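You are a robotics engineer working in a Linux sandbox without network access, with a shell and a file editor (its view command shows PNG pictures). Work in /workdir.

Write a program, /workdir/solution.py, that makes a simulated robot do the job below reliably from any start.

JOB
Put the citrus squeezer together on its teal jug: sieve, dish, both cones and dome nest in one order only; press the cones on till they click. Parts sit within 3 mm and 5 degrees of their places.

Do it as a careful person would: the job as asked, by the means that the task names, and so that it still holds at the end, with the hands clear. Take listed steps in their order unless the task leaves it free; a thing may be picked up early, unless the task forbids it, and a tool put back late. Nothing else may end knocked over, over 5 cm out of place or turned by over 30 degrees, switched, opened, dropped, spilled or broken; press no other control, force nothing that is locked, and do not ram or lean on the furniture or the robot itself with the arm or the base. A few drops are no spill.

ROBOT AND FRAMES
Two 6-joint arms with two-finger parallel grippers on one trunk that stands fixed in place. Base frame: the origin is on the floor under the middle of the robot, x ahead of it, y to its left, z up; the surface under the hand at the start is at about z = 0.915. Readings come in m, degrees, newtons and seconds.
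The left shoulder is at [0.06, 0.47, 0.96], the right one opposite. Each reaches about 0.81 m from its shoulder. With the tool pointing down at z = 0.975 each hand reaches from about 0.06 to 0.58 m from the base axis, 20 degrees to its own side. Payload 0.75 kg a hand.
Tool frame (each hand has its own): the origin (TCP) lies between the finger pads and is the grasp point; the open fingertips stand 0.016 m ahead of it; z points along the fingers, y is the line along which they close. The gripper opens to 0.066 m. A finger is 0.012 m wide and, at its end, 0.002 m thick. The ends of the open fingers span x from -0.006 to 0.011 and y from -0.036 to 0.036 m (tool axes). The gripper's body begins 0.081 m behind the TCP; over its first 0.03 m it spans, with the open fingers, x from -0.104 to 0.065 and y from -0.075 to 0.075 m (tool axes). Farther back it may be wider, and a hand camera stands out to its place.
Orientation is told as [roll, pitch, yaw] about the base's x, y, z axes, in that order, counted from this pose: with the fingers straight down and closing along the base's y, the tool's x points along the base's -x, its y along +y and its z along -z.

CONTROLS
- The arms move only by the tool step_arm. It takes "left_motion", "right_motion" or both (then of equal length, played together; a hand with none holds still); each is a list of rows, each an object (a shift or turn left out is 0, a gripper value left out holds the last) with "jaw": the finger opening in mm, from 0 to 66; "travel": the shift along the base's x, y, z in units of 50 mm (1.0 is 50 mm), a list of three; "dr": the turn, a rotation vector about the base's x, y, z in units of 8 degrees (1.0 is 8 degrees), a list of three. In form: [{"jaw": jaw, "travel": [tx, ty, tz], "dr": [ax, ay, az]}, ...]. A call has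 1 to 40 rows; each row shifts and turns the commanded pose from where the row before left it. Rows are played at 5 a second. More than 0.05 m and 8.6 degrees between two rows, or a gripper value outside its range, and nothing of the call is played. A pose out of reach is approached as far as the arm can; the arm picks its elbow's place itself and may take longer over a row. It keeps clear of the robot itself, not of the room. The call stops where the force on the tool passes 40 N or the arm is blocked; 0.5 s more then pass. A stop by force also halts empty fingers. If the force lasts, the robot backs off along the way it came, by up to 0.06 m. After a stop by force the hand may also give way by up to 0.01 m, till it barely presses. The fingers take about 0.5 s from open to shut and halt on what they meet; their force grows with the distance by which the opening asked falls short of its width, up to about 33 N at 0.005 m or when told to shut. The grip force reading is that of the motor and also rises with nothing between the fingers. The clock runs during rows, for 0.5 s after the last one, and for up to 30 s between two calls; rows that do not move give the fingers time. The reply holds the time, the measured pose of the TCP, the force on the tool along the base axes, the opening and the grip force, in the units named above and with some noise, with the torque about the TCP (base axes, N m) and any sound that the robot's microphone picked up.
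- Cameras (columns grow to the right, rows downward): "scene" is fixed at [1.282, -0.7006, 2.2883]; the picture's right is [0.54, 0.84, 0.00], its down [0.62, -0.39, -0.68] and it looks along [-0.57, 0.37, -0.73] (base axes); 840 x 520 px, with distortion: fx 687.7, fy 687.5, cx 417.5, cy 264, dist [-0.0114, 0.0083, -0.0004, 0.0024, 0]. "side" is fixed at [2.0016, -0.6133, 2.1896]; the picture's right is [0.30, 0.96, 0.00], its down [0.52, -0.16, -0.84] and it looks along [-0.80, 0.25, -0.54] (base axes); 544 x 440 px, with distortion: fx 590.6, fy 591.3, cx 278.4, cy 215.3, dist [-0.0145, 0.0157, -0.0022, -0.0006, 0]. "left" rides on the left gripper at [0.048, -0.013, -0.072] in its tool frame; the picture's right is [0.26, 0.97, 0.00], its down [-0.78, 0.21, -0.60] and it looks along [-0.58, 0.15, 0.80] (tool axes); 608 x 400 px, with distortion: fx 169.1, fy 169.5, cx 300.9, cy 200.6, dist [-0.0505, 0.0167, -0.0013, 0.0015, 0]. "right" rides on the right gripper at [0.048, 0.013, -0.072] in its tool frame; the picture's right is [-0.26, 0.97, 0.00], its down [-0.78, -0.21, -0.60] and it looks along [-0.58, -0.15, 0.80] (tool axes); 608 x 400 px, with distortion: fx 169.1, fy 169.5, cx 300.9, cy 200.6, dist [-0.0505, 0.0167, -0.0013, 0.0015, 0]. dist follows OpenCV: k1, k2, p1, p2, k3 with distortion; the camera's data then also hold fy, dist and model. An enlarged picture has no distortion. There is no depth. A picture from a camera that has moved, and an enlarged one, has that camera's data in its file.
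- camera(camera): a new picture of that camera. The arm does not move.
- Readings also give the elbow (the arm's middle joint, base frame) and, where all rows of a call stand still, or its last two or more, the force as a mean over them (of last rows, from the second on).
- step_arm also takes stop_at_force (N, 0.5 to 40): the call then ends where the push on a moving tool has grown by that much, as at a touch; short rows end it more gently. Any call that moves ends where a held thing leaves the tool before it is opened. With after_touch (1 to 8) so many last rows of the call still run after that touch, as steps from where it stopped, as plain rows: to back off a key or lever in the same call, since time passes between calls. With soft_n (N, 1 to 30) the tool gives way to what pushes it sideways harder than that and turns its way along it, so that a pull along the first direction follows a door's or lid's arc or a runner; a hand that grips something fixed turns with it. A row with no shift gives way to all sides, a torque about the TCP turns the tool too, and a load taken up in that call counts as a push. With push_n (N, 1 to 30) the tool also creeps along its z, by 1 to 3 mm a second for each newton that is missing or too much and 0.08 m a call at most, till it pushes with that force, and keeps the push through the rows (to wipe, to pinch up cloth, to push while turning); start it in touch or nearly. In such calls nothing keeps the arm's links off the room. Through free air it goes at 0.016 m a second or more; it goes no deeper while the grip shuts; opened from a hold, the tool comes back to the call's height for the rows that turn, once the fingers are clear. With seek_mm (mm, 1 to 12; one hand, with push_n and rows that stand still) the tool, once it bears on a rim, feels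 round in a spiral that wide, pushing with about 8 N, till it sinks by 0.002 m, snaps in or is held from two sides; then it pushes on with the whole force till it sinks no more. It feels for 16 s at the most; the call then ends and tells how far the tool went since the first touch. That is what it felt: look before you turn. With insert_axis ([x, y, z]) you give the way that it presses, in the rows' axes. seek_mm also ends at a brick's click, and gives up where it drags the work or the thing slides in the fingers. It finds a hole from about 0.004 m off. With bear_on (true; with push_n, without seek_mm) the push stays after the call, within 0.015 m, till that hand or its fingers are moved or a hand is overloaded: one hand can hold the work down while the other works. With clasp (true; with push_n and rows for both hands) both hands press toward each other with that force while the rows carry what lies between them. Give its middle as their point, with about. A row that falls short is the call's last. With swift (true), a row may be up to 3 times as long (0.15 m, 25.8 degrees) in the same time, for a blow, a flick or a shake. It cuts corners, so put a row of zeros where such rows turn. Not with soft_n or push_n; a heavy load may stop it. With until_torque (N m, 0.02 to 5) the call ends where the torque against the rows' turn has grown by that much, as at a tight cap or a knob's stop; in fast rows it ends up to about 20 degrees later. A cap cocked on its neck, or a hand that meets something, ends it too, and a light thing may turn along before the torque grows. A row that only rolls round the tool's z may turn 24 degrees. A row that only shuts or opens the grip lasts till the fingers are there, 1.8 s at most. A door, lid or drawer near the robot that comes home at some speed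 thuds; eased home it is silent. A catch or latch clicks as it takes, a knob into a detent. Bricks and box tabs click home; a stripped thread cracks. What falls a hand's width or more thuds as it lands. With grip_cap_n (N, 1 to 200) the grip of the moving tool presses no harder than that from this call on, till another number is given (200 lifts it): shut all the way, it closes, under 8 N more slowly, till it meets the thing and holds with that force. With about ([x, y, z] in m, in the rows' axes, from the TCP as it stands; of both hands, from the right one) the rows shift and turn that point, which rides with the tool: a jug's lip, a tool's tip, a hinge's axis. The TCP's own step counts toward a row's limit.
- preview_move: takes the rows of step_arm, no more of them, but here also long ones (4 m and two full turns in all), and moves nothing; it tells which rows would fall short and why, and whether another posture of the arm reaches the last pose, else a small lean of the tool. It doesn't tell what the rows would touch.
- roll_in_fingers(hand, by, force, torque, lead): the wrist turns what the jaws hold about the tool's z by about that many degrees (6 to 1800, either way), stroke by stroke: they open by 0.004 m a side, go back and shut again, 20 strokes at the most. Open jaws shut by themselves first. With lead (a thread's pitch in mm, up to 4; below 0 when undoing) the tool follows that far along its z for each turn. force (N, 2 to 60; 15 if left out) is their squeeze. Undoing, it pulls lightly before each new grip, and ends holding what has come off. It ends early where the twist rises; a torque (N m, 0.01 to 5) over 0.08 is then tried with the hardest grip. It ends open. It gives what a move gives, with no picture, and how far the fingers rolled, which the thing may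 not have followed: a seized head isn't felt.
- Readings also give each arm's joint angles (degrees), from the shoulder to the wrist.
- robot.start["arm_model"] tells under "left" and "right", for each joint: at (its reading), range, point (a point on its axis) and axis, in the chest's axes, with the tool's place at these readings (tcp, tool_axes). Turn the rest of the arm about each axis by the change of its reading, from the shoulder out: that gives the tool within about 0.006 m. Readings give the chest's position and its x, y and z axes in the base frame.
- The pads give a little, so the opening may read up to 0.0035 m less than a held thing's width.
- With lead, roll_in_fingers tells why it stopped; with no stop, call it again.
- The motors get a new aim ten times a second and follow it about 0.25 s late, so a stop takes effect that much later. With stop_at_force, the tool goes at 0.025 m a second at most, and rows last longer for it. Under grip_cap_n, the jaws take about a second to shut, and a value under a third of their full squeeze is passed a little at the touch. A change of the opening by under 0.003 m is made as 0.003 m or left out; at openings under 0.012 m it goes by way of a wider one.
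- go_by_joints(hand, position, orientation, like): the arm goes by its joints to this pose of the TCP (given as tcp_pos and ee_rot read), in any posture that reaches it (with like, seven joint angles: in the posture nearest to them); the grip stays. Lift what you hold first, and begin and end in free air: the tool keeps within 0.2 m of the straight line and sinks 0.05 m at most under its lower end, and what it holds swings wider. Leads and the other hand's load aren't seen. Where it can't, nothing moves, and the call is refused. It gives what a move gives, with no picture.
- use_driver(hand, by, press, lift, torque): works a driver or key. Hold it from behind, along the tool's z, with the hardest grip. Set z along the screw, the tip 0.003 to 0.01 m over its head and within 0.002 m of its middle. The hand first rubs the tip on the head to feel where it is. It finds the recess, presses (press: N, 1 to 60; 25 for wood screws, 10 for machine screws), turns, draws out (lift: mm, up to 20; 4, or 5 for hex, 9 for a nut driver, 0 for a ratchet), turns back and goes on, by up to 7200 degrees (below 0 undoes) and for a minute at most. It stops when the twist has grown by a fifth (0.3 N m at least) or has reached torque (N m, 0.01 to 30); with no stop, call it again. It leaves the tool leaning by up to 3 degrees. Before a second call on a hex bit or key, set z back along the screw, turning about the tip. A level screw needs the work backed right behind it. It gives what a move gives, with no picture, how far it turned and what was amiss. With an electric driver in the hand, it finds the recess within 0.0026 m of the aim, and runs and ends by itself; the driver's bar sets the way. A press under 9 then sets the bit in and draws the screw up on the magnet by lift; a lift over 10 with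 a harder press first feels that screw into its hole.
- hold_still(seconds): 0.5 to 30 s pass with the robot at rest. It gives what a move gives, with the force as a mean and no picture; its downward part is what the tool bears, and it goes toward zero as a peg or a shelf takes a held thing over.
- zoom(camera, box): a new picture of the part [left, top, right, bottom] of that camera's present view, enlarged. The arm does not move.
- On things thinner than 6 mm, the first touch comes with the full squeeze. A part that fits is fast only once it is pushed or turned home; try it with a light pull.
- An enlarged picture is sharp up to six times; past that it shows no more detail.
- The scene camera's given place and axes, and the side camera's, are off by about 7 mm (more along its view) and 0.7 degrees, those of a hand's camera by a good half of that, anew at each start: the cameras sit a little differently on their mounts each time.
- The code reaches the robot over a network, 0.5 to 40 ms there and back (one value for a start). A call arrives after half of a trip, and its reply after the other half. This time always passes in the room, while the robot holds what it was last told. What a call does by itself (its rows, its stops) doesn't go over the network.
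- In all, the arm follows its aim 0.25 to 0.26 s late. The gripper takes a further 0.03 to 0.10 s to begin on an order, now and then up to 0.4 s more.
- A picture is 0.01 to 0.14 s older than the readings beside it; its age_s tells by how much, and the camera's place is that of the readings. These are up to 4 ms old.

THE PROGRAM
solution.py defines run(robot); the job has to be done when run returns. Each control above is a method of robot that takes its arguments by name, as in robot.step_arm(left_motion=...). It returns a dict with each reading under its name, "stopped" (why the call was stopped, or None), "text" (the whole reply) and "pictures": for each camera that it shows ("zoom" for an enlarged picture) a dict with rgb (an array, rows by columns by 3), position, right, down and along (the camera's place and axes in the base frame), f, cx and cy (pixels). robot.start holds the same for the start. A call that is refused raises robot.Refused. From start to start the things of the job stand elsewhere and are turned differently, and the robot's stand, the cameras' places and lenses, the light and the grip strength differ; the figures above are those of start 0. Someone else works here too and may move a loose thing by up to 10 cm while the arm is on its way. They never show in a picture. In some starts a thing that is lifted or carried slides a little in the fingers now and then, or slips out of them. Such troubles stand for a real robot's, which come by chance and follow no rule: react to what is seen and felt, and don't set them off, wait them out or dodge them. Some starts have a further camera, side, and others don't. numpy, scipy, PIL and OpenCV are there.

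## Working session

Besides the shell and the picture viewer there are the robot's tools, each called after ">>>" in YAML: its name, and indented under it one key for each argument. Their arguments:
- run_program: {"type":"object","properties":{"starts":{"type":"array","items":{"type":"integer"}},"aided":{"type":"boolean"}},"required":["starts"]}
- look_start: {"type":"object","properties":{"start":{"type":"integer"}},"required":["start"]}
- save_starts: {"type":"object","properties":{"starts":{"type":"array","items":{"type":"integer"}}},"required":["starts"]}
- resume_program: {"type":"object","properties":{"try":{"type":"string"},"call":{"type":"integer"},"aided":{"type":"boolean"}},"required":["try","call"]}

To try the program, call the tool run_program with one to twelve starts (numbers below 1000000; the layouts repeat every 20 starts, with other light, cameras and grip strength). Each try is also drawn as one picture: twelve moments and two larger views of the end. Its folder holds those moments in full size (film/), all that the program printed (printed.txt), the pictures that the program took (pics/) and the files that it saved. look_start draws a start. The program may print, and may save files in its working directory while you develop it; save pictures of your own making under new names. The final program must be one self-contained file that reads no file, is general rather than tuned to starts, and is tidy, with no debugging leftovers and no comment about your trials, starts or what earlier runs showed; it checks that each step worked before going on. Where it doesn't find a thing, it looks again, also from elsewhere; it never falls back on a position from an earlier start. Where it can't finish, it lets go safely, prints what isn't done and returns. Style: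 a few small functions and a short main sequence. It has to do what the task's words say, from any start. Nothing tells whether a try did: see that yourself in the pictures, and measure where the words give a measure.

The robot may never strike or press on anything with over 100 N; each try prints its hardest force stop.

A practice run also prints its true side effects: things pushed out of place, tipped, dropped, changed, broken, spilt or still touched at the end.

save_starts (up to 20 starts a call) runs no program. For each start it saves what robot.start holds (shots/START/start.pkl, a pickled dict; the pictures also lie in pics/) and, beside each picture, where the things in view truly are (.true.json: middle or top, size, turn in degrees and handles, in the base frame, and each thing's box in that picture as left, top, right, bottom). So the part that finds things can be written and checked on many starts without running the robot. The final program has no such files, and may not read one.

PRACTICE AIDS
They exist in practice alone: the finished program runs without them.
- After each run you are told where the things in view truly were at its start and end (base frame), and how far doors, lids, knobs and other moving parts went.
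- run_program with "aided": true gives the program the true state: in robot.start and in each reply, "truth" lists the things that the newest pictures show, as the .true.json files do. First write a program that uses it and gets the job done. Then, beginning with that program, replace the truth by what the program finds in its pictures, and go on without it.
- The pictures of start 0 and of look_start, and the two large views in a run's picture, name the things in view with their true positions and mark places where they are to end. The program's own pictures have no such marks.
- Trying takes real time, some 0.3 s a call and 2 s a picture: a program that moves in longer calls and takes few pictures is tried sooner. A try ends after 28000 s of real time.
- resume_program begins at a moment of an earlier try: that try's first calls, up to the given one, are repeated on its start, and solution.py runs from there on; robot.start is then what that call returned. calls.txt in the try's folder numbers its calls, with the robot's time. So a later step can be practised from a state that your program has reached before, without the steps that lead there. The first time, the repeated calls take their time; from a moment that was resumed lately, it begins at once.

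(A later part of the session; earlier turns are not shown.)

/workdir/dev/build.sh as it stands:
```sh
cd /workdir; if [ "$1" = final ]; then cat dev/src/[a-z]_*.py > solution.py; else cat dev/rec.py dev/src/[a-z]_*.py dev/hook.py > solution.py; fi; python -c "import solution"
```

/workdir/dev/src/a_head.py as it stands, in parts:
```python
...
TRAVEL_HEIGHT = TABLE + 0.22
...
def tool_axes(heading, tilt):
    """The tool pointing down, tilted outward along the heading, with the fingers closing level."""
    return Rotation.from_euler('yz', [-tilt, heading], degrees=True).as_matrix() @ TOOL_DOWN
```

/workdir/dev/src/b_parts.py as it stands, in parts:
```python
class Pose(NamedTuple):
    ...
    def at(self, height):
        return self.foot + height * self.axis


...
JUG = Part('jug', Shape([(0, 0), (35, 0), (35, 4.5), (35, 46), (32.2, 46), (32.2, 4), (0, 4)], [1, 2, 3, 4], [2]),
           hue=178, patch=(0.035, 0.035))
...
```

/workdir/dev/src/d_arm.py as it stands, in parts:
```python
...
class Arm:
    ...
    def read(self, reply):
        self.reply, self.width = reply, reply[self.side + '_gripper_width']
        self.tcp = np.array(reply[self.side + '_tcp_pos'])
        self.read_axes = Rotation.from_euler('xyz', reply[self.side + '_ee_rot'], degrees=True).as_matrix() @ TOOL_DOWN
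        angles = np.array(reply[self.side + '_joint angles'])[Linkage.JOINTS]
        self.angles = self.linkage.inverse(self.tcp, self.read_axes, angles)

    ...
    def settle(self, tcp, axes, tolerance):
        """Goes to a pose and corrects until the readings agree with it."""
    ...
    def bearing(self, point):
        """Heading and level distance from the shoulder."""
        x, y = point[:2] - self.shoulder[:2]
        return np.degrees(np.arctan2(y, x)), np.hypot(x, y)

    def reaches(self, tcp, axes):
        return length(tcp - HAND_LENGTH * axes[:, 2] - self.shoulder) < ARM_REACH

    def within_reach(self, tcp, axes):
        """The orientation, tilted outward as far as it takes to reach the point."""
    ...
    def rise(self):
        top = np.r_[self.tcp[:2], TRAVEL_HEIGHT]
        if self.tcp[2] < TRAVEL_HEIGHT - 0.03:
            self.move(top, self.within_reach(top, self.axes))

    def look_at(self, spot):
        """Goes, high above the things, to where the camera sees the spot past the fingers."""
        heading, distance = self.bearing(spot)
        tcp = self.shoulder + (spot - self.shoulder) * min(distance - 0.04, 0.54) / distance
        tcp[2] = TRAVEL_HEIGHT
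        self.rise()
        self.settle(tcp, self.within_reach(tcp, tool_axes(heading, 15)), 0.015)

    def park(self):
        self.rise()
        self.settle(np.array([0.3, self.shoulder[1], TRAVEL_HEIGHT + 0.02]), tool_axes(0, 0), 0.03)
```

```bash
cd /workdir/dev; cat src/f_job.py; cat hook.py rec.py
```

```text
def grasp_point(part, foot, axes, side):
    """Where the tool point is when it holds the part with that foot; side chooses the wall."""
    corner = 0.005 * abs(axes[2, 0])
    return foot + (part.grip_height + corner) * UP + axes @ [-0.003, side * part.grip_offset, -TIPS]


def opening(part):
    return part.grip_width + (0.02 if part.grip_width < 0.02 else 0.014)


def stance(hand, part, foot, tilt, side, obstacles):
    """The best orientation of that tilt in which to hold the part at that place, after its cost."""
    choices, hull = [], Fingers(opening(part)).hull()
    for swing in (0, 15, -15, 30, -30, 45, -45, 60, -60):
        axes = tool_axes(hand.bearing(foot)[0] + swing, tilt)
        tcp = grasp_point(part, foot, axes, side)
        points = tcp + hull @ axes.T
        gap = min(np.maximum(length((points - pose.foot)[:, :2]) - shape.radius, points[:, 2] - pose.at(shape.height)[2]).min()
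                  for shape, pose in [*obstacles, (JUG.shape, Pose(np.full(3, -9.0)))])
        cost = abs(swing) / 4 + 3000 * max(0, 0.022 - gap) + 1000 * (not hand.reaches(tcp + 0.015 * UP, axes))
        choices.append((cost + 50 * tcp[0], axes))
    return min(choices, key=lambda choice: choice[0])


class Job:
    def __init__(self, robot):
        self.hands = [Hand(robot, side) for side in ('left', 'right')]
        self.loose = {}         # poses of the parts on the table
        self.stack = {}         # poses of the jug and of what sits on it, from the bottom up

    def obstacles(self, but):
        return [(part.shape, pose) for part, pose in {**self.loose, **self.stack}.items() if part not in but]

    def survey(self):
        wanted = [JUG, *ORDER]
        calibrated = []
        for spots in (((0.40, 0.22), (0.46, 0.03)), ((0.36, 0.38), (0.54, 0.22), (0.34, 0.05))):
            for hand in self.hands:
                for x, y in spots:
                    if not wanted and hand in calibrated:
                        break
                    hand.look_at(np.array([x, y * np.sign(hand.shoulder[1]), TABLE]))
                    if hand not in calibrated and hand.calibrate():
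                        calibrated.append(hand)
                    view = hand.view()
                    for part in list(wanted):
                        pose = hand.spot(view, part, TABLE)
                        if pose:
                            (self.stack if part is JUG else self.loose)[part] = pose if part.clicks else hand.level_by(pose)
                            wanted.remove(part)
                hand.park()
        if wanted:
            raise Trouble(f'the {wanted[0].name} was not found')

    def plan(self, hand, part, goal):
        """Cost, tilt and side of the best grasp with which the hand takes the part to the goal."""
        choices = []
        for tilt in range(15, 60, 5):
            for side in (1, -1) if part.grip_offset else (1,):
                taking = stance(hand, part, self.loose[part].foot, tilt, side, self.obstacles([part]))[0]
                leaving = stance(hand, part, goal, tilt, side, self.obstacles([part, *self.stack]))[0]
                choices.append((taking + leaving + abs(tilt - 20) * (1 + (tilt > 35)), tilt, side))
        return min(choices)

    def relay_spot(self, part):
        spots = np.array([[x, y, TABLE] for x in np.arange(0.36, 0.5, 0.01) for y in np.arange(-0.12, 0.121, 0.01)])
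        stretch = np.max([length((spots - hand.shoulder)[:, :2]) for hand in self.hands], 0)
        room = np.min([length((spots - pose.foot)[:, :2]) - shape.radius for shape, pose in self.obstacles([part])], 0)
        return spots[np.argmin(stretch + 3 * np.maximum(0, part.shape.radius + 0.045 - room))]

    def seat(self, part):
        return self.stack[JUG].at(part.seat)

    def find(self, hand, part):
        hand.look_at(self.loose[part].foot)
        pose = hand.spot(hand.view(), part, TABLE)
        if not pose:
            raise Trouble(f'the {part.name} is not where it was')
        self.loose[part] = pose if part.clicks else hand.level_by(pose)

    def pick(self, hand, part, goal):
        self.find(hand, part)
        _, tilt, side = self.plan(hand, part, goal)
        pose = self.loose[part]
        axes = stance(hand, part, pose.foot, tilt, side, self.obstacles([part]))[1]
        hand.grip(opening(part))
        for height, doubt in ((part.shape.height - part.grip_height + 0.03, 0.005), (part.shape.height - part.grip_height + 0.006, 0.002), (0.004, 0.002)):
            tcp = grasp_point(part, pose.foot, axes, side) + height * UP
            hand.settle(tcp, hand.within_reach(tcp, axes), doubt / 2)
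            view = hand.view((pose.at(part.shape.height / 2), part.shape.radius + 0.015))
            pose, match = fit(view, part.shape, pose, doubt, doubt * 1.5, 1 if part.clicks else 2, [hand.fingers_hide])
            if match < 0.35:
                raise Trouble(f'lost sight of the {part.name}')
            if not part.clicks:
                pose = hand.level_by(pose)
        tcp = grasp_point(part, pose.foot, axes, side)
        hand.settle(tcp, hand.axes, 0.0008)
        hand.grip(0)
        hand.holds, hand.held = part, pose
        hand.pose_in_hand.foot[1] = -side * part.grip_offset
        hand.move(hand.tcp + 0.03 * UP, hand.axes)
        self.check_hold(hand, hand.view((hand.held.at(part.shape.height / 2), part.shape.radius + 0.012)), 0.002)
        return tilt, side

    def check_hold(self, hand, view, doubt, covers=()):
        pose, match = fit(view, hand.holds.shape, hand.held, doubt, doubt, 1500 * doubt, [hand.fingers_hide, *covers])
        if match < 0.3:
            raise Trouble(f'the {hand.holds.name} has slipped')
        hand.held = pose

    def release(self, hand):
        part = hand.holds
        hand.grip(opening(part) - 0.006)
        hand.holds = None
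        hand.move(hand.tcp + (part.shape.height - part.grip_height + 0.015) * UP, hand.axes)

    def relay(self, hand, part, goal):
        tilt, side = self.pick(hand, part, goal)
        goal = np.r_[goal[:2], self.loose[part].foot[2]]
        hand.look_at(goal)
        axes = stance(hand, part, goal, tilt, side, self.obstacles([part]))[1]
        tcp = goal - axes @ hand.pose_in_hand.foot
        hand.settle(tcp + 0.08 * UP, hand.within_reach(tcp + 0.08 * UP, axes), 0.005)
        hand.settle(tcp + 0.012 * UP, axes, 0.003)
        hand.lower(tcp - 0.02 * UP)
        self.loose[part] = Pose(hand.held.foot)
        self.release(hand)
        hand.park()

    def top_ring(self):
        return [part for part in self.stack if not part.clicks][-1]

    def set_on(self, hand, part, tilt, side):
        ring = self.top_ring()
        hand.look_at(self.stack[JUG].foot)
        base = hand.spot(hand.view(), ring, TABLE + ring.seat)
        if not base:
            raise Trouble('the jug is not where it was')
        base = hand.level_by(base)
        axes = stance(hand, part, base.at(part.seat - ring.seat), tilt, side, self.obstacles([part, *self.stack]))[1]
        clear = max(other.seat + other.shape.height for other in self.stack) - part.seat
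        gap, doubt = clear + 0.025, 0.004
        for step in range(14):
            upright = turn(np.cross(axes @ hand.pose_in_hand.axis, UP)) @ axes
            seat = base.at(part.seat - ring.seat)
            tcp = seat + gap * UP - upright @ hand.pose_in_hand.foot
            if gap >= part.entry:
                hand.settle(tcp, hand.within_reach(tcp, upright), 0.0006 if gap < part.entry + 0.005 else 0.003)
            else:
                tcp = hand.tcp + seat + gap * UP - hand.held.foot
                print('  lower', hand.lower(tcp))
            view = hand.view((hand.held.at(part.shape.height / 2), part.shape.radius + 0.008), (base.at(ring.shape.height / 2), 0.043))
            inner = [partial(other.shape.hides, Pose(base.at(other.seat - ring.seat))) for other in self.stack if other.clicks]
            self.check_hold(hand, view, 0.0015, [partial(ring.shape.hides, base)])
            covers = [hand.fingers_hide, *inner] + ([] if part is DOME else [partial(part.shape.hides, hand.held)])
            base, match = fit(view, ring.shape, base, doubt, doubt, 1.5, covers)
            doubt = 0.002
            miss = hand.held.foot - base.at(part.seat - ring.seat)
            aside, height = length(miss - (miss @ base.axis) * base.axis), miss @ base.axis
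            print('  goal %.1f' % (gap * 1000), 'miss', miss * 1000, 'match %.2f' % match, 'axes', np.degrees(hand.held.axis[:2]), np.degrees(base.axis[:2]), DEV(part, ring), hand.reply[hand.side + '_contact_force'])
            if gap == 0:
                break
            if height < part.entry - 0.0015:
                gap = 0
            elif height < part.entry + 0.006 and aside < 0.0008 and gap >= part.entry:
                gap = part.entry - 0.004
            else:
                gap = part.entry + (0.003 if height < part.entry + 0.04 else 0.02)
        if part.clicks:
            for k in range(8):
                hand.play_rows([{'travel': [0, 0, -0.06]}, {}])
                hand.aim = hand.linkage.inverse(hand.linkage.forward(hand.aim)[0] - .003 * UP, hand.linkage.forward(hand.aim)[1], hand.aim)
                hand.view((hand.held.at(part.shape.height / 2), part.shape.radius + 0.008), (base.at(ring.shape.height / 2), 0.043))
                extra = [l for l in hand.reply['text'].split('\n') if not l.startswith(('left', 'right', 'chest', 'clock'))]
                print('  press', hand.tcp * 1000, hand.reply[hand.side + '_contact_force'], hand.width, DEV(part, ring), extra)
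                if extra:
                    break
        self.stack = {other: Pose(base.at(other.seat - ring.seat)) for other in [*self.stack, part]}
        del self.loose[part]
        self.release(hand)

    def assemble(self, part):
        cost, hand = min(((self.plan(hand, part, self.seat(part))[0], hand) for hand in self.hands), key=lambda pair: pair[0])
        print(part.name, 'cost', cost, hand.side)
        if cost > 110:
            hand, other = sorted(self.hands, key=lambda hand: hand.bearing(self.seat(part))[1])
            if other.bearing(self.loose[part].foot)[1] < hand.bearing(self.loose[part].foot)[1]:
                hand.park()
                self.relay(other, part, self.relay_spot(part))
        for other in self.hands:
            if other is not hand:
                other.park()
        tilt, side = self.pick(hand, part, self.seat(part))
        print(' picked', hand.side, tilt, side, hand.width, hand.pose_in_hand.foot * 1000, np.degrees(hand.held.axis[:2]))
        self.set_on(hand, part, tilt, side)


def run(robot):
    job = Job(robot)
    try:
        job.survey()
        for part in ORDER:
            job.assemble(part)
    except Trouble as trouble:
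        print('Not done:', trouble)
    for hand in job.hands:
        hand.park()


# ---- development hooks
import os, traceback
np.set_printoptions(precision=1, suppress=True, linewidth=200)
_run, _fit, _R, _V = run, fit, None, {}
_N={'teal squeezer jug':'jug','white pulp sieve':'sieve','orange pip dish':'dish','clear dome':'dome','green lime cone':'lime cone','yellow lemon cone':'lemon cone'}
def DEV(part, ring):
    z=[r for n,k,r in _R.log if n=='zoom'][-1]
    t={_N[t['name']]:t for t in z.get('truth',[]) if t['name'] in _N}
    if part.name not in t or ring.name not in t: return 'true ?'
    d=np.array(t[part.name]['centre'])-t[ring.name]['centre']; d[2]-=(part.shape.height-ring.shape.height)/2+part.seat-ring.seat
    return 'true %s %s'%(d*1000,[t[p.name].get('tilt') for p in(part,ring)])
def fit(view, shape, pose, aside, depth, tilt, covers=()):
    out=_fit(view, shape, pose, aside, depth, tilt, covers)
    k=sum(n=='zoom' for n,_,_ in _R.log)
    name=([p.name for p in (JUG,*ORDER) if p.shape is shape]+['fingers'])[0]
    img=_V.setdefault(k,view.rgb[...,::-1].astype(np.uint8).copy())
    P,_=shape.edges(out[0],view.eye); ok=view.contains(view.project(P))
    for c in covers: ok&=~c(P,view.eye)
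    try:
        o,s,J=edge_evidence(view,shape,out[0],8,covers)
        for (u,v),w in zip(view.project(P[ok]),(s*np.exp(-.5*o**2)).max(1)):
            cv2.circle(img,(int(u*16),int(v*16)),16,(0,255,0) if w>.5 else (0,255,255) if w>.2 else (0,0,255),-1,cv2.LINE_AA,4)
    except Trouble: pass
    n=sum(kk.get('k')==k for nn,kk,_ in _R.log if nn=='note')
    cv2.putText(img,'%d %s %.2f'%(k,name,out[1]),(5,20+22*n),0,.7,(255,0,255),2)
    _R.note(kind='fit',k=k,name=name,prior=tuple(pose),pose=tuple(out[0]),match=out[1],args=(aside,depth,tilt),eye=view.eye,axes=view.axes,
            hidden=None)
    print('[%d call %d] %s %.2f'%(k,sum(n not in('note','start') for n,_,_ in _R.log),name,out[1]),out[0].foot*1000,(out[0].foot-pose.foot)*1000,np.degrees(out[0].axis[:2]),file=_F)
    cv2.imwrite('fit_%03d.jpg'%k,img)
    return out
def run(robot):
    global _R,_F
    _R=Rec(robot); _F=open('fits.txt','w')
    try: _run(_R)
    finally:
        _F.close(); _R.save()
import pickle, time
class Rec:
    """dev-only wrapper that logs every call"""
    def __init__(s, robot):
        s._r=robot; s.start=robot.start; s.Refused=robot.Refused; s.log=[('start',{},robot.start)]
    def __getattr__(s,name):
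        f=getattr(s._r,name)
        def g(**k):
            r=f(**k); s.log.append((name,k,r)); return r
        return g
    def note(s,**k): s.log.append(('note',k,{}))
    def save(s): pickle.dump(s.log,open('log.pkl','wb'))
```

```bash
cd /workdir; ls runs/011_start11 runs/011_start11/pics | head -120; cat runs/011_start11/fits.txt; cat runs/011_start11/printed.txt; cat dev/lib.py dev/data.py dev/mont.py
```

```text
runs/011_start11:
calls.txt
film
film.png
fit_001.jpg
fit_003.jpg
fit_004.jpg
fit_005.jpg
fit_007.jpg
fit_008.jpg
fit_009.jpg
fit_010.jpg
fit_011.jpg
fit_012.jpg
fit_014.jpg
fit_015.jpg
fit_017.jpg
fit_018.jpg
fit_019.jpg
fit_020.jpg
fit_021.jpg
fit_023.jpg
fit_024.jpg
fit_025.jpg
fit_026.jpg
fit_027.jpg
fit_029.jpg
fit_030.jpg
fit_031.jpg
fit_032.jpg
fit_033.jpg
fit_035.jpg
fit_036.jpg
fit_037.jpg
fit_038.jpg
fit_039.jpg
fits.txt
log.pkl
pics
printed.txt
solution.py

runs/011_start11/pics:
000_left.json
000_left.png
000_right.json
000_right.png
000_scene.json
000_scene.png
000_side.json
000_side.png
002_zoom.json
002_zoom.png
003_zoom.json
003_zoom.png
004_zoom.json
004_zoom.png
005_zoom.json
005_zoom.png
006_zoom.json
006_zoom.png
009_zoom.json
009_zoom.png
010_zoom.json
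010_zoom.png
011_zoom.json
011_zoom.png
012_zoom.json
012_zoom.png
013_zoom.json
013_zoom.png
014_zoom.json
014_zoom.png
018_zoom.json
018_zoom.png
019_zoom.json
019_zoom.png
020_zoom.json
020_zoom.png
021_zoom.json
021_zoom.png
028_zoom.json
028_zoom.png
029_zoom.json
029_zoom.png
034_zoom.json
034_zoom.png
039_zoom.json
039_zoom.png
043_zoom.json
043_zoom.png
049_zoom.json
049_zoom.png
053_zoom.json
053_zoom.png
054_zoom.json
054_zoom.png
056_zoom.json
056_zoom.png
066_zoom.json
066_zoom.png
073_zoom.json
073_zoom.png
080_zoom.json
080_zoom.png
088_zoom.json
088_zoom.png
089_zoom.json
089_zoom.png
093_zoom.json
093_zoom.png
100_zoom.json
100_zoom.png
102_zoom.json
102_zoom.png
115_zoom.json
115_zoom.png
139_zoom.json
139_zoom.png
140_zoom.json
[1 call 2] fingers 0.94 [-2.   2.8  3.2] [-2.   2.8  3.2] [0. 0.]
[3 call 4] dish 0.77 [500.7 109.4 918.8] [-1.3  3.4  3.8] [-1.3 -0.2]
[4 call 5] lemon cone 0.23 [ 342.1 -241.3  924.8] [ 2.1 12.7  9.8] [-1.1 -0. ]
[5 call 6] dome 0.50 [ 354.1 -167.2  915.9] [ -1.9 -13.2   0.9] [-0.2  0.1]
[7 call 9] jug 0.18 [ 465.3 -160.1  904.8] [  9.3  -0.1 -10.2] [-1.8  2. ]
[8 call 10] lime cone 0.87 [469.4 -61.1 915.9] [ 1.4 -3.1  0.9] [-0.   0.9]
[9 call 11] lemon cone 0.35 [ 344.6 -275.8  915.5] [  2.6 -11.8   0.5] [0.5 0.1]
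[10 call 12] lemon cone 0.61 [ 341.8 -312.7  900. ] [ -0.2  -0.7 -15. ] [-2.3  0.2]
[11 call 13] dome 0.64 [ 355.4 -168.4  918.7] [1.4 7.6 3.7] [-0.1  0.3]
[12 call 16] fingers 0.90 [ 5.8 -0.3 -5.6] [ 5.8 -0.3 -5.6] [0. 0.]
[14 call 18] jug 0.84 [ 475.  -186.4  909.7] [ 5.   3.6 -5.3] [1.  1.2]
[15 call 19] sieve 0.83 [ 465.7 -317.5  913.9] [ 1.7  4.5 -1.1] [0.2 0. ]
[17 call 26] sieve 0.81 [ 463.2 -317.6  914.9] [-0.8  0.4 -0.1] [ 0.5 -0.3]
[18 call 30] sieve 0.75 [ 465.5 -319.9  914.2] [ 0.3 -1.  -0.9] [-0.4  0.1]
[19 call 34] sieve 0.73 [ 465.  -319.9  914.2] [-0.1 -0.2  0.2] [-0.1  0. ]
[20 call 38] sieve 0.71 [ 465.  -319.6  914. ] [-0.   0.3 -0.3] [ 0.1 -0. ]
[21 call 43] sieve 0.73 [ 461.6 -321.2  945.8] [-1.9 -1.1  0.8] [-0.7  0.7]
[23 call 47] jug 0.89 [ 481.7 -184.   913.1] [-2.3 -6.  -1.9] [-0.9 -0.1]
[24 call 49] sieve 0.75 [ 477.2 -183.5  983.5] [-0.5  0.2 -0.3] [0.2 0. ]
[24 call 49] jug 0.81 [ 480.3 -185.5  913. ] [ 2.  -1.1  0.4] [0.2 0.5]
[25 call 58] sieve 0.74 [ 480.4 -185.   961.5] [0.2 0.2 0.3] [-0.2 -0.1]
[25 call 58] jug 0.81 [ 480.4 -185.3  913. ] [0.1 0.2 0.1] [0.5 0.5]
[26 call 64] sieve 0.76 [ 481.1 -185.2  954.5] [-0.1 -0.2 -0.1] [-0.6 -0.6]
[26 call 64] jug 0.81 [ 480.2 -185.5  912.8] [-0.2 -0.2 -0.2] [0.7 0.5]
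[27 call 70] sieve 0.76 [ 481.5 -185.   953.5] [ 0.5 -0.5  0.9] [-1.5  0.5]
[27 call 70] jug 0.74 [ 480.3 -185.4  913.4] [0.1 0.1 0.6] [0.9 0.7]
[29 call 77] dish 0.81 [495.5 109.9 918.1] [-2.5 -0.1  3.1] [ 0.2 -0.2]
[30 call 81] dish 0.82 [495.7 109.1 917.9] [-0.7 -0.1 -0.3] [-0.  -0.1]
[31 call 87] dish 0.80 [495.5 108.6 918.2] [-0.2 -0.4  0.3] [0. 0.]
[32 call 89] dish 0.77 [495.5 108.4 917.3] [ 0.  -0.3 -0.9] [-0.1  0. ]
[33 call 100] dish 0.81 [495.5 110.6 940.5] [-0.6  0.2  0.7] [ 0.4 -0.4]
[35 call 121] dish 0.80 [364.2   1.  912.6] [ 2.2 -1.  -2.4] [-0.1  0.8]
[36 call 124] dish 0.79 [364.9   2.2 912.3] [ 0.9 -1.8 -0.7] [-0.1  0.1]
[37 call 127] dish 0.79 [365.    2.  912.8] [ 0.1 -0.3  0.5] [0.  0.1]
[38 call 130] dish 0.79 [364.6   1.7 912.3] [-0.4 -0.4 -0.4] [ 0.1 -0. ]
[39 call 137] dish 0.81 [363.3   1.5 938.1] [-0.3  0.7  0.6] [0.5 0.5]
sieve cost 45.49616349382448 right
 picked right 20 1 0.0021 [  8.8 -34.   27.1] [-0.7  0.7]
  goal 32.0 miss [-3.2  1.7 31.6] match 0.81 axes [0.2 0. ] [0.2 0.5] true [-4.   1.  30.5] [1, 0] [1.8, 0.2, 4.4]
  goal 10.0 miss [-0.4  0.   9.5] match 0.81 axes [-0.2 -0.1] [0.5 0.5] true [-1.  -1.   8.5] [1, 0] [-5.7, -4.0, -3.9]
  lower True
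  goal 3.0 miss [ 0.4 -0.1  2.6] match 0.81 axes [-0.6 -0.6] [0.7 0.5] true [ 0.  -1.   1.5] [2, 0] [4.3, 5.2, 3.6]
  lower False
  goal 0.0 miss [ 0.5 -0.1  1.1] match 0.74 axes [-1.5  0.5] [0.9 0.7] true [0.  0.  1.5] [2, 0] [7.6, 6.3, 9.1]
dish cost 115.7605453904461 right
 picked right 20 1 0.0084 [ 7.4  0.7 30.3] [0.5 0.5]
Not done: the jug is not where it was
import glob
exec(''.join(open(f).read() for f in sorted(glob.glob('/workdir/dev/src/[a-e]_*.py'))))
from data import *
np.set_printoptions(precision=2,suppress=True,linewidth=220)
PARTS=dict(jug=JUG,sieve=SIEVE,dish=DISH,lime=LIME,lemon=LEMON,dome=DOME)
def mkview(p): return View(p,np.array(p['position']),np.array([p['right'],p['down'],p['along']]))
def drawfit(view,shape,pose,covers=(),img=None):
    img=view.rgb[...,::-1].astype(np.uint8).copy() if img is None else img
    P,_=shape.edges(pose,view.eye); ok=view.contains(view.project(P))
    for c in covers: ok&=~c(P,view.eye)
    try: o,s,J=edge_evidence(view,shape,pose,8,covers)
    except Trouble: return img
    for (u,v),w in zip(view.project(P[ok]),(s*np.exp(-.5*o**2)).max(1)):
        cv2.circle(img,(int(u*16),int(v*16)),16,(0,255,0) if w>.5 else (0,255,255) if w>.2 else (0,0,255),-1,cv2.LINE_AA,4)
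    return img
import pickle, glob, numpy as np, json, cv2
N={'teal squeezer jug':'jug','white pulp sieve':'sieve','orange pip dish':'dish','clear dome':'dome','green lime cone':'lime','yellow lemon cone':'lemon'}
HT=dict(jug=.046,sieve=.021,dish=.028,dome=.063,lime=.034,lemon=.05)
def handviews(pat='runs/004_start*'):
    out=[]
    for d in sorted(glob.glob(pat)):
        log=pickle.load(open(d+'/log.pkl','rb'))
        for i,(n,k,r) in enumerate(log):
            if n=='note' and k['kind']=='part':
                z=log[i+1][2]; st=log[i-1][2]
                tr={N[t['name']]:np.array(t['centre']) for t in z['truth'] if t['name'] in N}
                c=tr.get(k['name'])
                if c is None or np.linalg.norm(c-k['centre'])>0.02: continue
                out.append(dict(run=d,name=k['name'],hand=k['hand'],pic=z['pictures']['zoom'],reply=st,foot=np.array([c[0],c[1],0.915])))
    return out
def loadpic(f):
    p=json.load(open(f[:-4]+'.json')); p['rgb']=cv2.imread(f)[...,::-1].copy(); return p
def sceneviews():
    out=[]
    for s in (8,12):
        tr={N[t['name']]:np.array(t['centre']) for t in json.load(open(f'shots/{s}/pics/000_scene.true.json'))['things'] if t['name'] in N}
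        for i,n in enumerate(['jug','sieve','dish','dome','lime','lemon']):
            c=tr[n]; out.append(dict(run=str(s),name=n,pic=loadpic(f'runs/002_start{s}/pics/00{i+1}_zoom.png'),foot=np.array([c[0],c[1],0.915])))
    return out
def sheet(ims,f,cols=4,w=480):
    ims=[cv2.resize(i,(w,int(w*i.shape[0]/i.shape[1])),interpolation=cv2.INTER_AREA) for i in ims]; H=max(len(i) for i in ims)
    ims=[np.pad(i,((0,H-len(i)),(0,0),(0,0))) for i in ims]
    while len(ims)%cols: ims.append(0*ims[0])
    cv2.imwrite(f,np.vstack([np.hstack(ims[k:k+cols]) for k in range(0,len(ims),cols)]))
def noted(kind,pats=('runs/006_start*','runs/010_start*')):
    out=[]
    for d in sorted(sum((glob.glob(p) for p in pats),[])):
        log=pickle.load(open(d+'/log.pkl','rb'))
        tr={N[t['name']]:np.array(t['centre']) for t in log[0][2]['truth'] if t['name'] in N}
        for i,(n,k,r) in enumerate(log):
            if n=='note' and k['kind']==kind: out.append(dict(run=d,start=log[0][2],truth=tr,pic=log[i+1][2]['pictures']['zoom'],**k))
    return out
import sys, cv2, numpy as np
# usage: mont.py out cols width files...
out=sys.argv[1]; cols=int(sys.argv[2]); w=int(sys.argv[3]); fs=sys.argv[4:]
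ims=[]
for f in fs:
    i=cv2.imread(f); h=int(i.shape[0]*w/i.shape[1]); i=cv2.resize(i,(w,h),interpolation=cv2.INTER_AREA if w<i.shape[1] else cv2.INTER_CUBIC)
    cv2.putText(i,'/'.join(f.split('/')[-3:]).replace('/pics',''),(4,14),0,0.45,(255,0,255),1); ims.append(i)
H=max(i.shape[0] for i in ims)
ims=[np.pad(i,((0,H-i.shape[0]),(0,0),(0,0))) for i in ims]
while len(ims)%cols: ims.append(np.zeros_like(ims[0]))
cv2.imwrite(out,np.vstack([np.hstack(ims[k:k+cols]) for k in range(0,len(ims),cols)]))
```

```bash
cd /workdir; python dev/mont.py /tmp/m.png 3 600 runs/011_start11/pics/{054,140}_zoom.png runs/011_start11/fit_{021,024,039}.jpg $(ls runs/011_start12/pics/*_zoom.png | tail -1); ls runs/011_start11/pics | tail -4
```

```text
158_zoom.json
158_zoom.png
162_zoom.json
162_zoom.png
```

View /tmp/m.png

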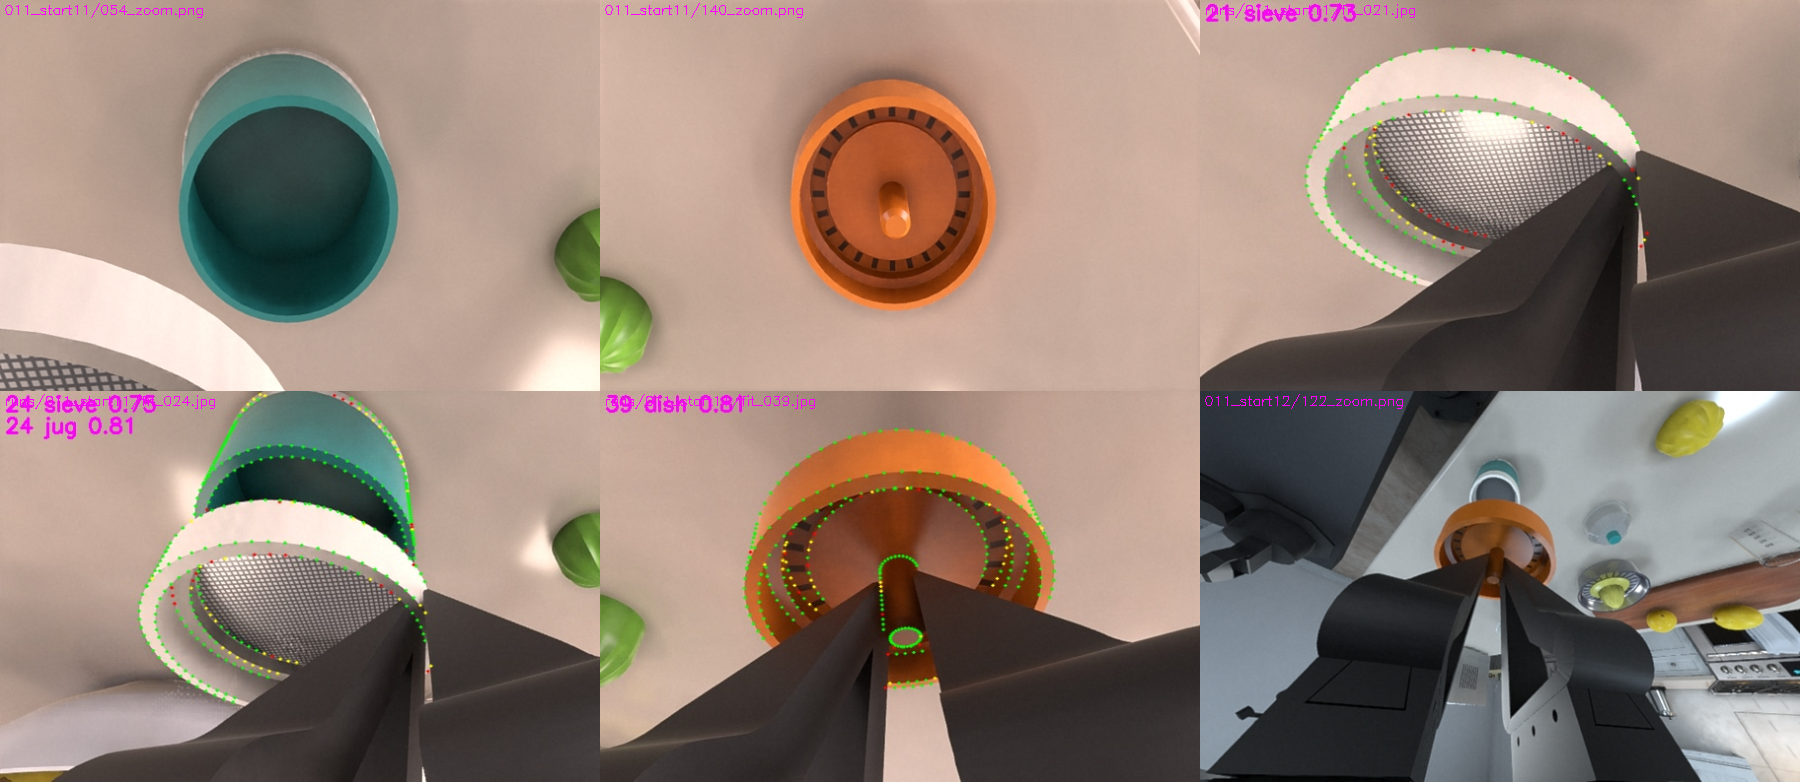

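```bash
cd /workdir/dev; python - <<'E'
import re
s=open('src/d_arm.py').read()
old=s[s.index("    def look_at(self, spot):"):s.index("    def park(self):")]
new='''    def look_at(self, spot, short=0.04, tilt=15):
        """Goes high above the things, a little short of the spot, so that the camera sees it past the fingers."""
        heading, distance = self.bearing(spot)
        tcp = self.shoulder + (spot - self.shoulder) * (distance - short) / distance
        tcp[2] = TRAVEL_HEIGHT
        self.rise()
        self.settle(tcp, self.within_reach(tcp, tool_axes(heading, tilt)), 0.015)

'''
s=s.replace(old,new)
open('src/d_arm.py','w').write(s)
s=open('src/f_job.py').read()
s=s.replace("hand.look_at(self.stack[JUG].foot)","hand.look_at(self.stack[JUG].foot, 0, 35)")
open('src/f_job.py','w').write(s)
E
sh build.sh
```

```text
(no output)
```

>>> run_program:
  starts: [12,13]
  aided: true

```text
start 12: the program ran to its end; ended at 50 s after 43 calls; force stops 0; side effects: sq sieve is still touched; picture: runs/012_start12/film.png
truly, at the start (base frame, m): teal squeezer jug middle [0.332, 0.098, 0.938], turned 108.0 degrees; white pulp sieve middle [0.495, -0.152, 0.925], turned 83.0 degrees; orange pip dish middle [0.441, -0.003, 0.929], turned 52.0 degrees; clear dome middle [0.494, 0.211, 0.946], turned -100.0 degrees; green lime cone middle [0.415, -0.148, 0.932], turned -147.0 degrees; yellow lemon cone middle [0.424, 0.313, 0.94], turned 77.0 degrees; lemon middle [0.671, -0.019, 0.98], turned -48.0 degrees; lemon middle [0.678, -0.077, 0.955], turned -73.0 degrees; lemon bowl middle [0.682, -0.076, 0.957], turned -77.0 degrees; lemon middle [0.695, -0.13, 0.978], turned -80.0 degrees
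truly, at the end (base frame, m): teal squeezer jug middle [0.332, 0.098, 0.938], turned 108.0 degrees; white pulp sieve middle [0.295, -0.511, 1.144], turned 43.0 degrees; orange pip dish middle [0.441, -0.003, 0.929], turned 52.0 degrees; clear dome middle [0.494, 0.211, 0.946], turned -100.0 degrees; green lime cone middle [0.415, -0.148, 0.932], turned -147.0 degrees; yellow lemon cone middle [0.424, 0.313, 0.94], turned 77.0 degrees; shot glass middle [0.66, 0.471, 0.953], turned -70.0 degrees; lemon plate middle [0.65, -0.495, 0.925], turned -90.0 degrees; shot glass middle [0.665, 0.4, 0.953], turned -70.0 degrees
truly, parts that move: lemon flesh slides from 0 (shut) to 20 (open) mm: 0 at the start, 0 to 0 on the way, 0 at the end
sieve cost 47.692091377843845 right
 picked right 25 1 0.0022 [  9.7 -33.5  25.5] [-0.9  1.3]
Not done: the jug is not where it was

start 13: the program ran to its end; ended at 94 s after 93 calls; force stops 0; side effects: sq dish is still touched; picture: runs/012_start13/film.png
truly, at the start (base frame, m): teal squeezer jug middle [0.435, -0.048, 0.938], turned -61.0 degrees; white pulp sieve middle [0.509, -0.184, 0.925], turned -86.0 degrees; orange pip dish middle [0.451, 0.153, 0.929], turned 109.0 degrees; clear dome middle [0.311, 0.097, 0.946], turned -137.0 degrees; green lime cone middle [0.399, -0.195, 0.932], turned 158.0 degrees; yellow lemon cone middle [0.529, 0.049, 0.94], turned 178.0 degrees; lemon middle [0.671, -0.119, 0.98], turned -48.0 degrees; lemon middle [0.678, -0.177, 0.955], turned -73.0 degrees; juicer reamer middle [0.667, 0.073, 0.978], turned -100.0 degrees; lemon bowl middle [0.682, -0.176, 0.957], turned -77.0 degrees; lemon middle [0.695, -0.23, 0.978], turned -80.0 degrees; juicer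 bowl middle [0.666, 0.073, 0.938], turned -100.0 degrees
truly, at the end (base frame, m): teal squeezer jug middle [0.435, -0.048, 0.938], turned -60.0 degrees; white pulp sieve middle [0.435, -0.049, 0.964], turned -70.0 degrees; orange pip dish middle [0.293, 0.481, 1.143], turned 149.0 degrees; clear dome middle [0.311, 0.097, 0.946], turned -137.0 degrees; green lime cone middle [0.399, -0.195, 0.932], turned 158.0 degrees; yellow lemon cone middle [0.529, 0.049, 0.94], turned 178.0 degrees; lemon flesh middle [0.633, -0.548, 0.958], slid to 0.0 (shut 0.0, open 0.02); lemon half middle [0.633, -0.548, 0.94], turned -90.0 degrees; measuring cup middle [0.661, 0.578, 0.958], turned 68.0 degrees; shot glass middle [0.66, 0.371, 0.953], turned -70.0 degrees; lemon plate middle [0.65, -0.595, 0.925], turned -90.0 degrees
truly, parts that move: lemon flesh slides from 0 (shut) to 20 (open) mm: 0 at the start, 0 to 0 on the way, 0 at the end
sieve cost 44.75223414123967 right
 picked right 20 1 0.0018 [  9.  -33.9  27.4] [-0.3  1.4]
  goal 32.0 miss [ 0.1  3.1 31.8] match 0.85 axes [-5.6 -7.5] [-0.8 -0.3] true [ 0.   2.  31.5] [10, 0] [3.9, 7.4, 6.1]
  goal 10.0 miss [ 0.1  0.3 13.3] match 0.82 axes [-0.2 -0.3] [ 0.2 -0.2] true [ 1.   0.  12.5] [0, 0] [-10.1, -13.7, -7.9]
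  goal 10.0 miss [-0.  -0.2  9. ] match 0.82 axes [-0.  -0.2] [-0.7 -0.3] true [1.  0.  9.5] [0, 0] [-9.0, -11.1, -5.5]
  lower True
  goal 3.0 miss [-0.3  0.4  2.3] match 0.81 axes [-0.2  0. ] [-0.9 -0.3] true [0.  0.  3.5] [0, 0] [7.5, 10.4, 5.3]
  lower True
  goal 0.0 miss [-0.2 -0.5 -0.4] match 0.80 axes [-0.1  0.3] [-1.1 -0.7] true [ 0.  -1.   1.5] [0, 0] [-2.6, -3.0, -2.3]
dish cost 53.87870787108908 left
 picked left 30 1 0.0086 [11.2  0.1 29.8] [ 0.2 -0.3]
Not done: the jug is not where it was
```

```bash
cd /workdir; tail -n 3 runs/012_start1[23]/fits.txt; python dev/mont.py /tmp/m.png 2 800 $(ls runs/012_start12/pics/*_zoom.png | tail -2) $(ls runs/012_start13/pics/*_zoom.png | tail -2)
```

```text
==> runs/012_start12/fits.txt <==
[15 call 29] sieve 0.75 [ 493.8 -152.4  916.1] [-0.5 -0.1 -0.2] [0.  0.1]
[16 call 32] sieve 0.70 [ 493.8 -152.   916.1] [-0.   0.2  0. ] [ 0. -0.]
[17 call 38] sieve 0.68 [ 493.  -152.5  940.9] [-2.2 -1.5  0.8] [-0.9  1.3]

==> runs/012_start13/fits.txt <==
[31 call 79] dish 0.79 [454.  159.2 915.8] [ 0.6  0.1 -0.1] [-0.1 -0. ]
[32 call 83] dish 0.75 [454.7 159.9 916.1] [0.7 0.7 0.3] [-0.1 -0.1]
[33 call 88] dish 0.77 [454.4 160.8 942.6] [ 0.4 -0.2 -0.2] [ 0.2 -0.3]
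```

View /tmp/m.png

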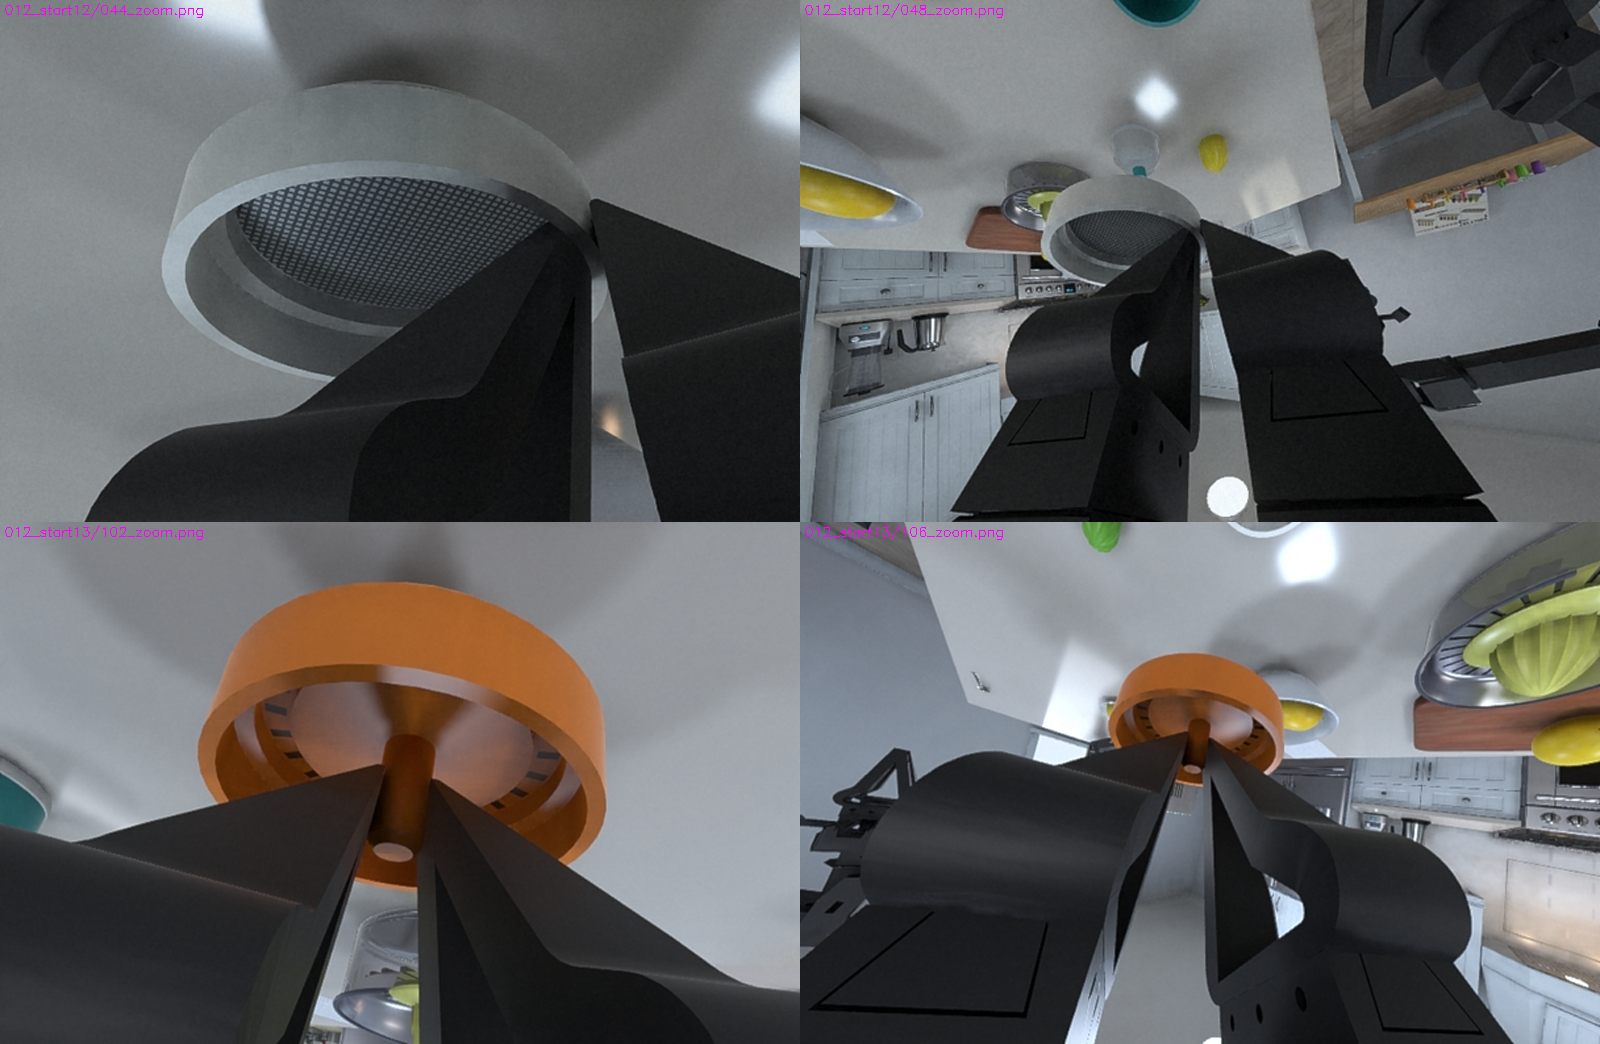

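```bash
cd /workdir/dev; python - <<'E'
s=open('src/d_arm.py').read()
old=s[s.index("    def look_at(self, spot"):s.index("    def park(self):")]
new='''    def look_at(self, spot, aside=0.0):
        """Goes high above the things, to where the camera sees the spot past the fingers and so far to one side."""
        for tilt in range(15, 65, 3):
            axes = tool_axes(self.bearing(spot)[0], tilt)
            tcp = spot - axes @ [0.025, aside, 0]
            tcp += axes[:, 2] * (TRAVEL_HEIGHT - tcp[2]) / axes[2, 2]
            if self.reaches(tcp, axes):
                break
        self.rise()
        self.settle(tcp, axes, 0.015)

'''
s=s.replace(old,new)
open('src/d_arm.py','w').write(s)
s=open('src/f_job.py').read()
s=s.replace("hand.look_at(self.stack[JUG].foot, 0, 35)","hand.look_at(self.stack[ring].at(ring.shape.height), 0.09 * side)")
open('src/f_job.py','w').write(s)
E
sh build.sh
```

```text
(no output)
```

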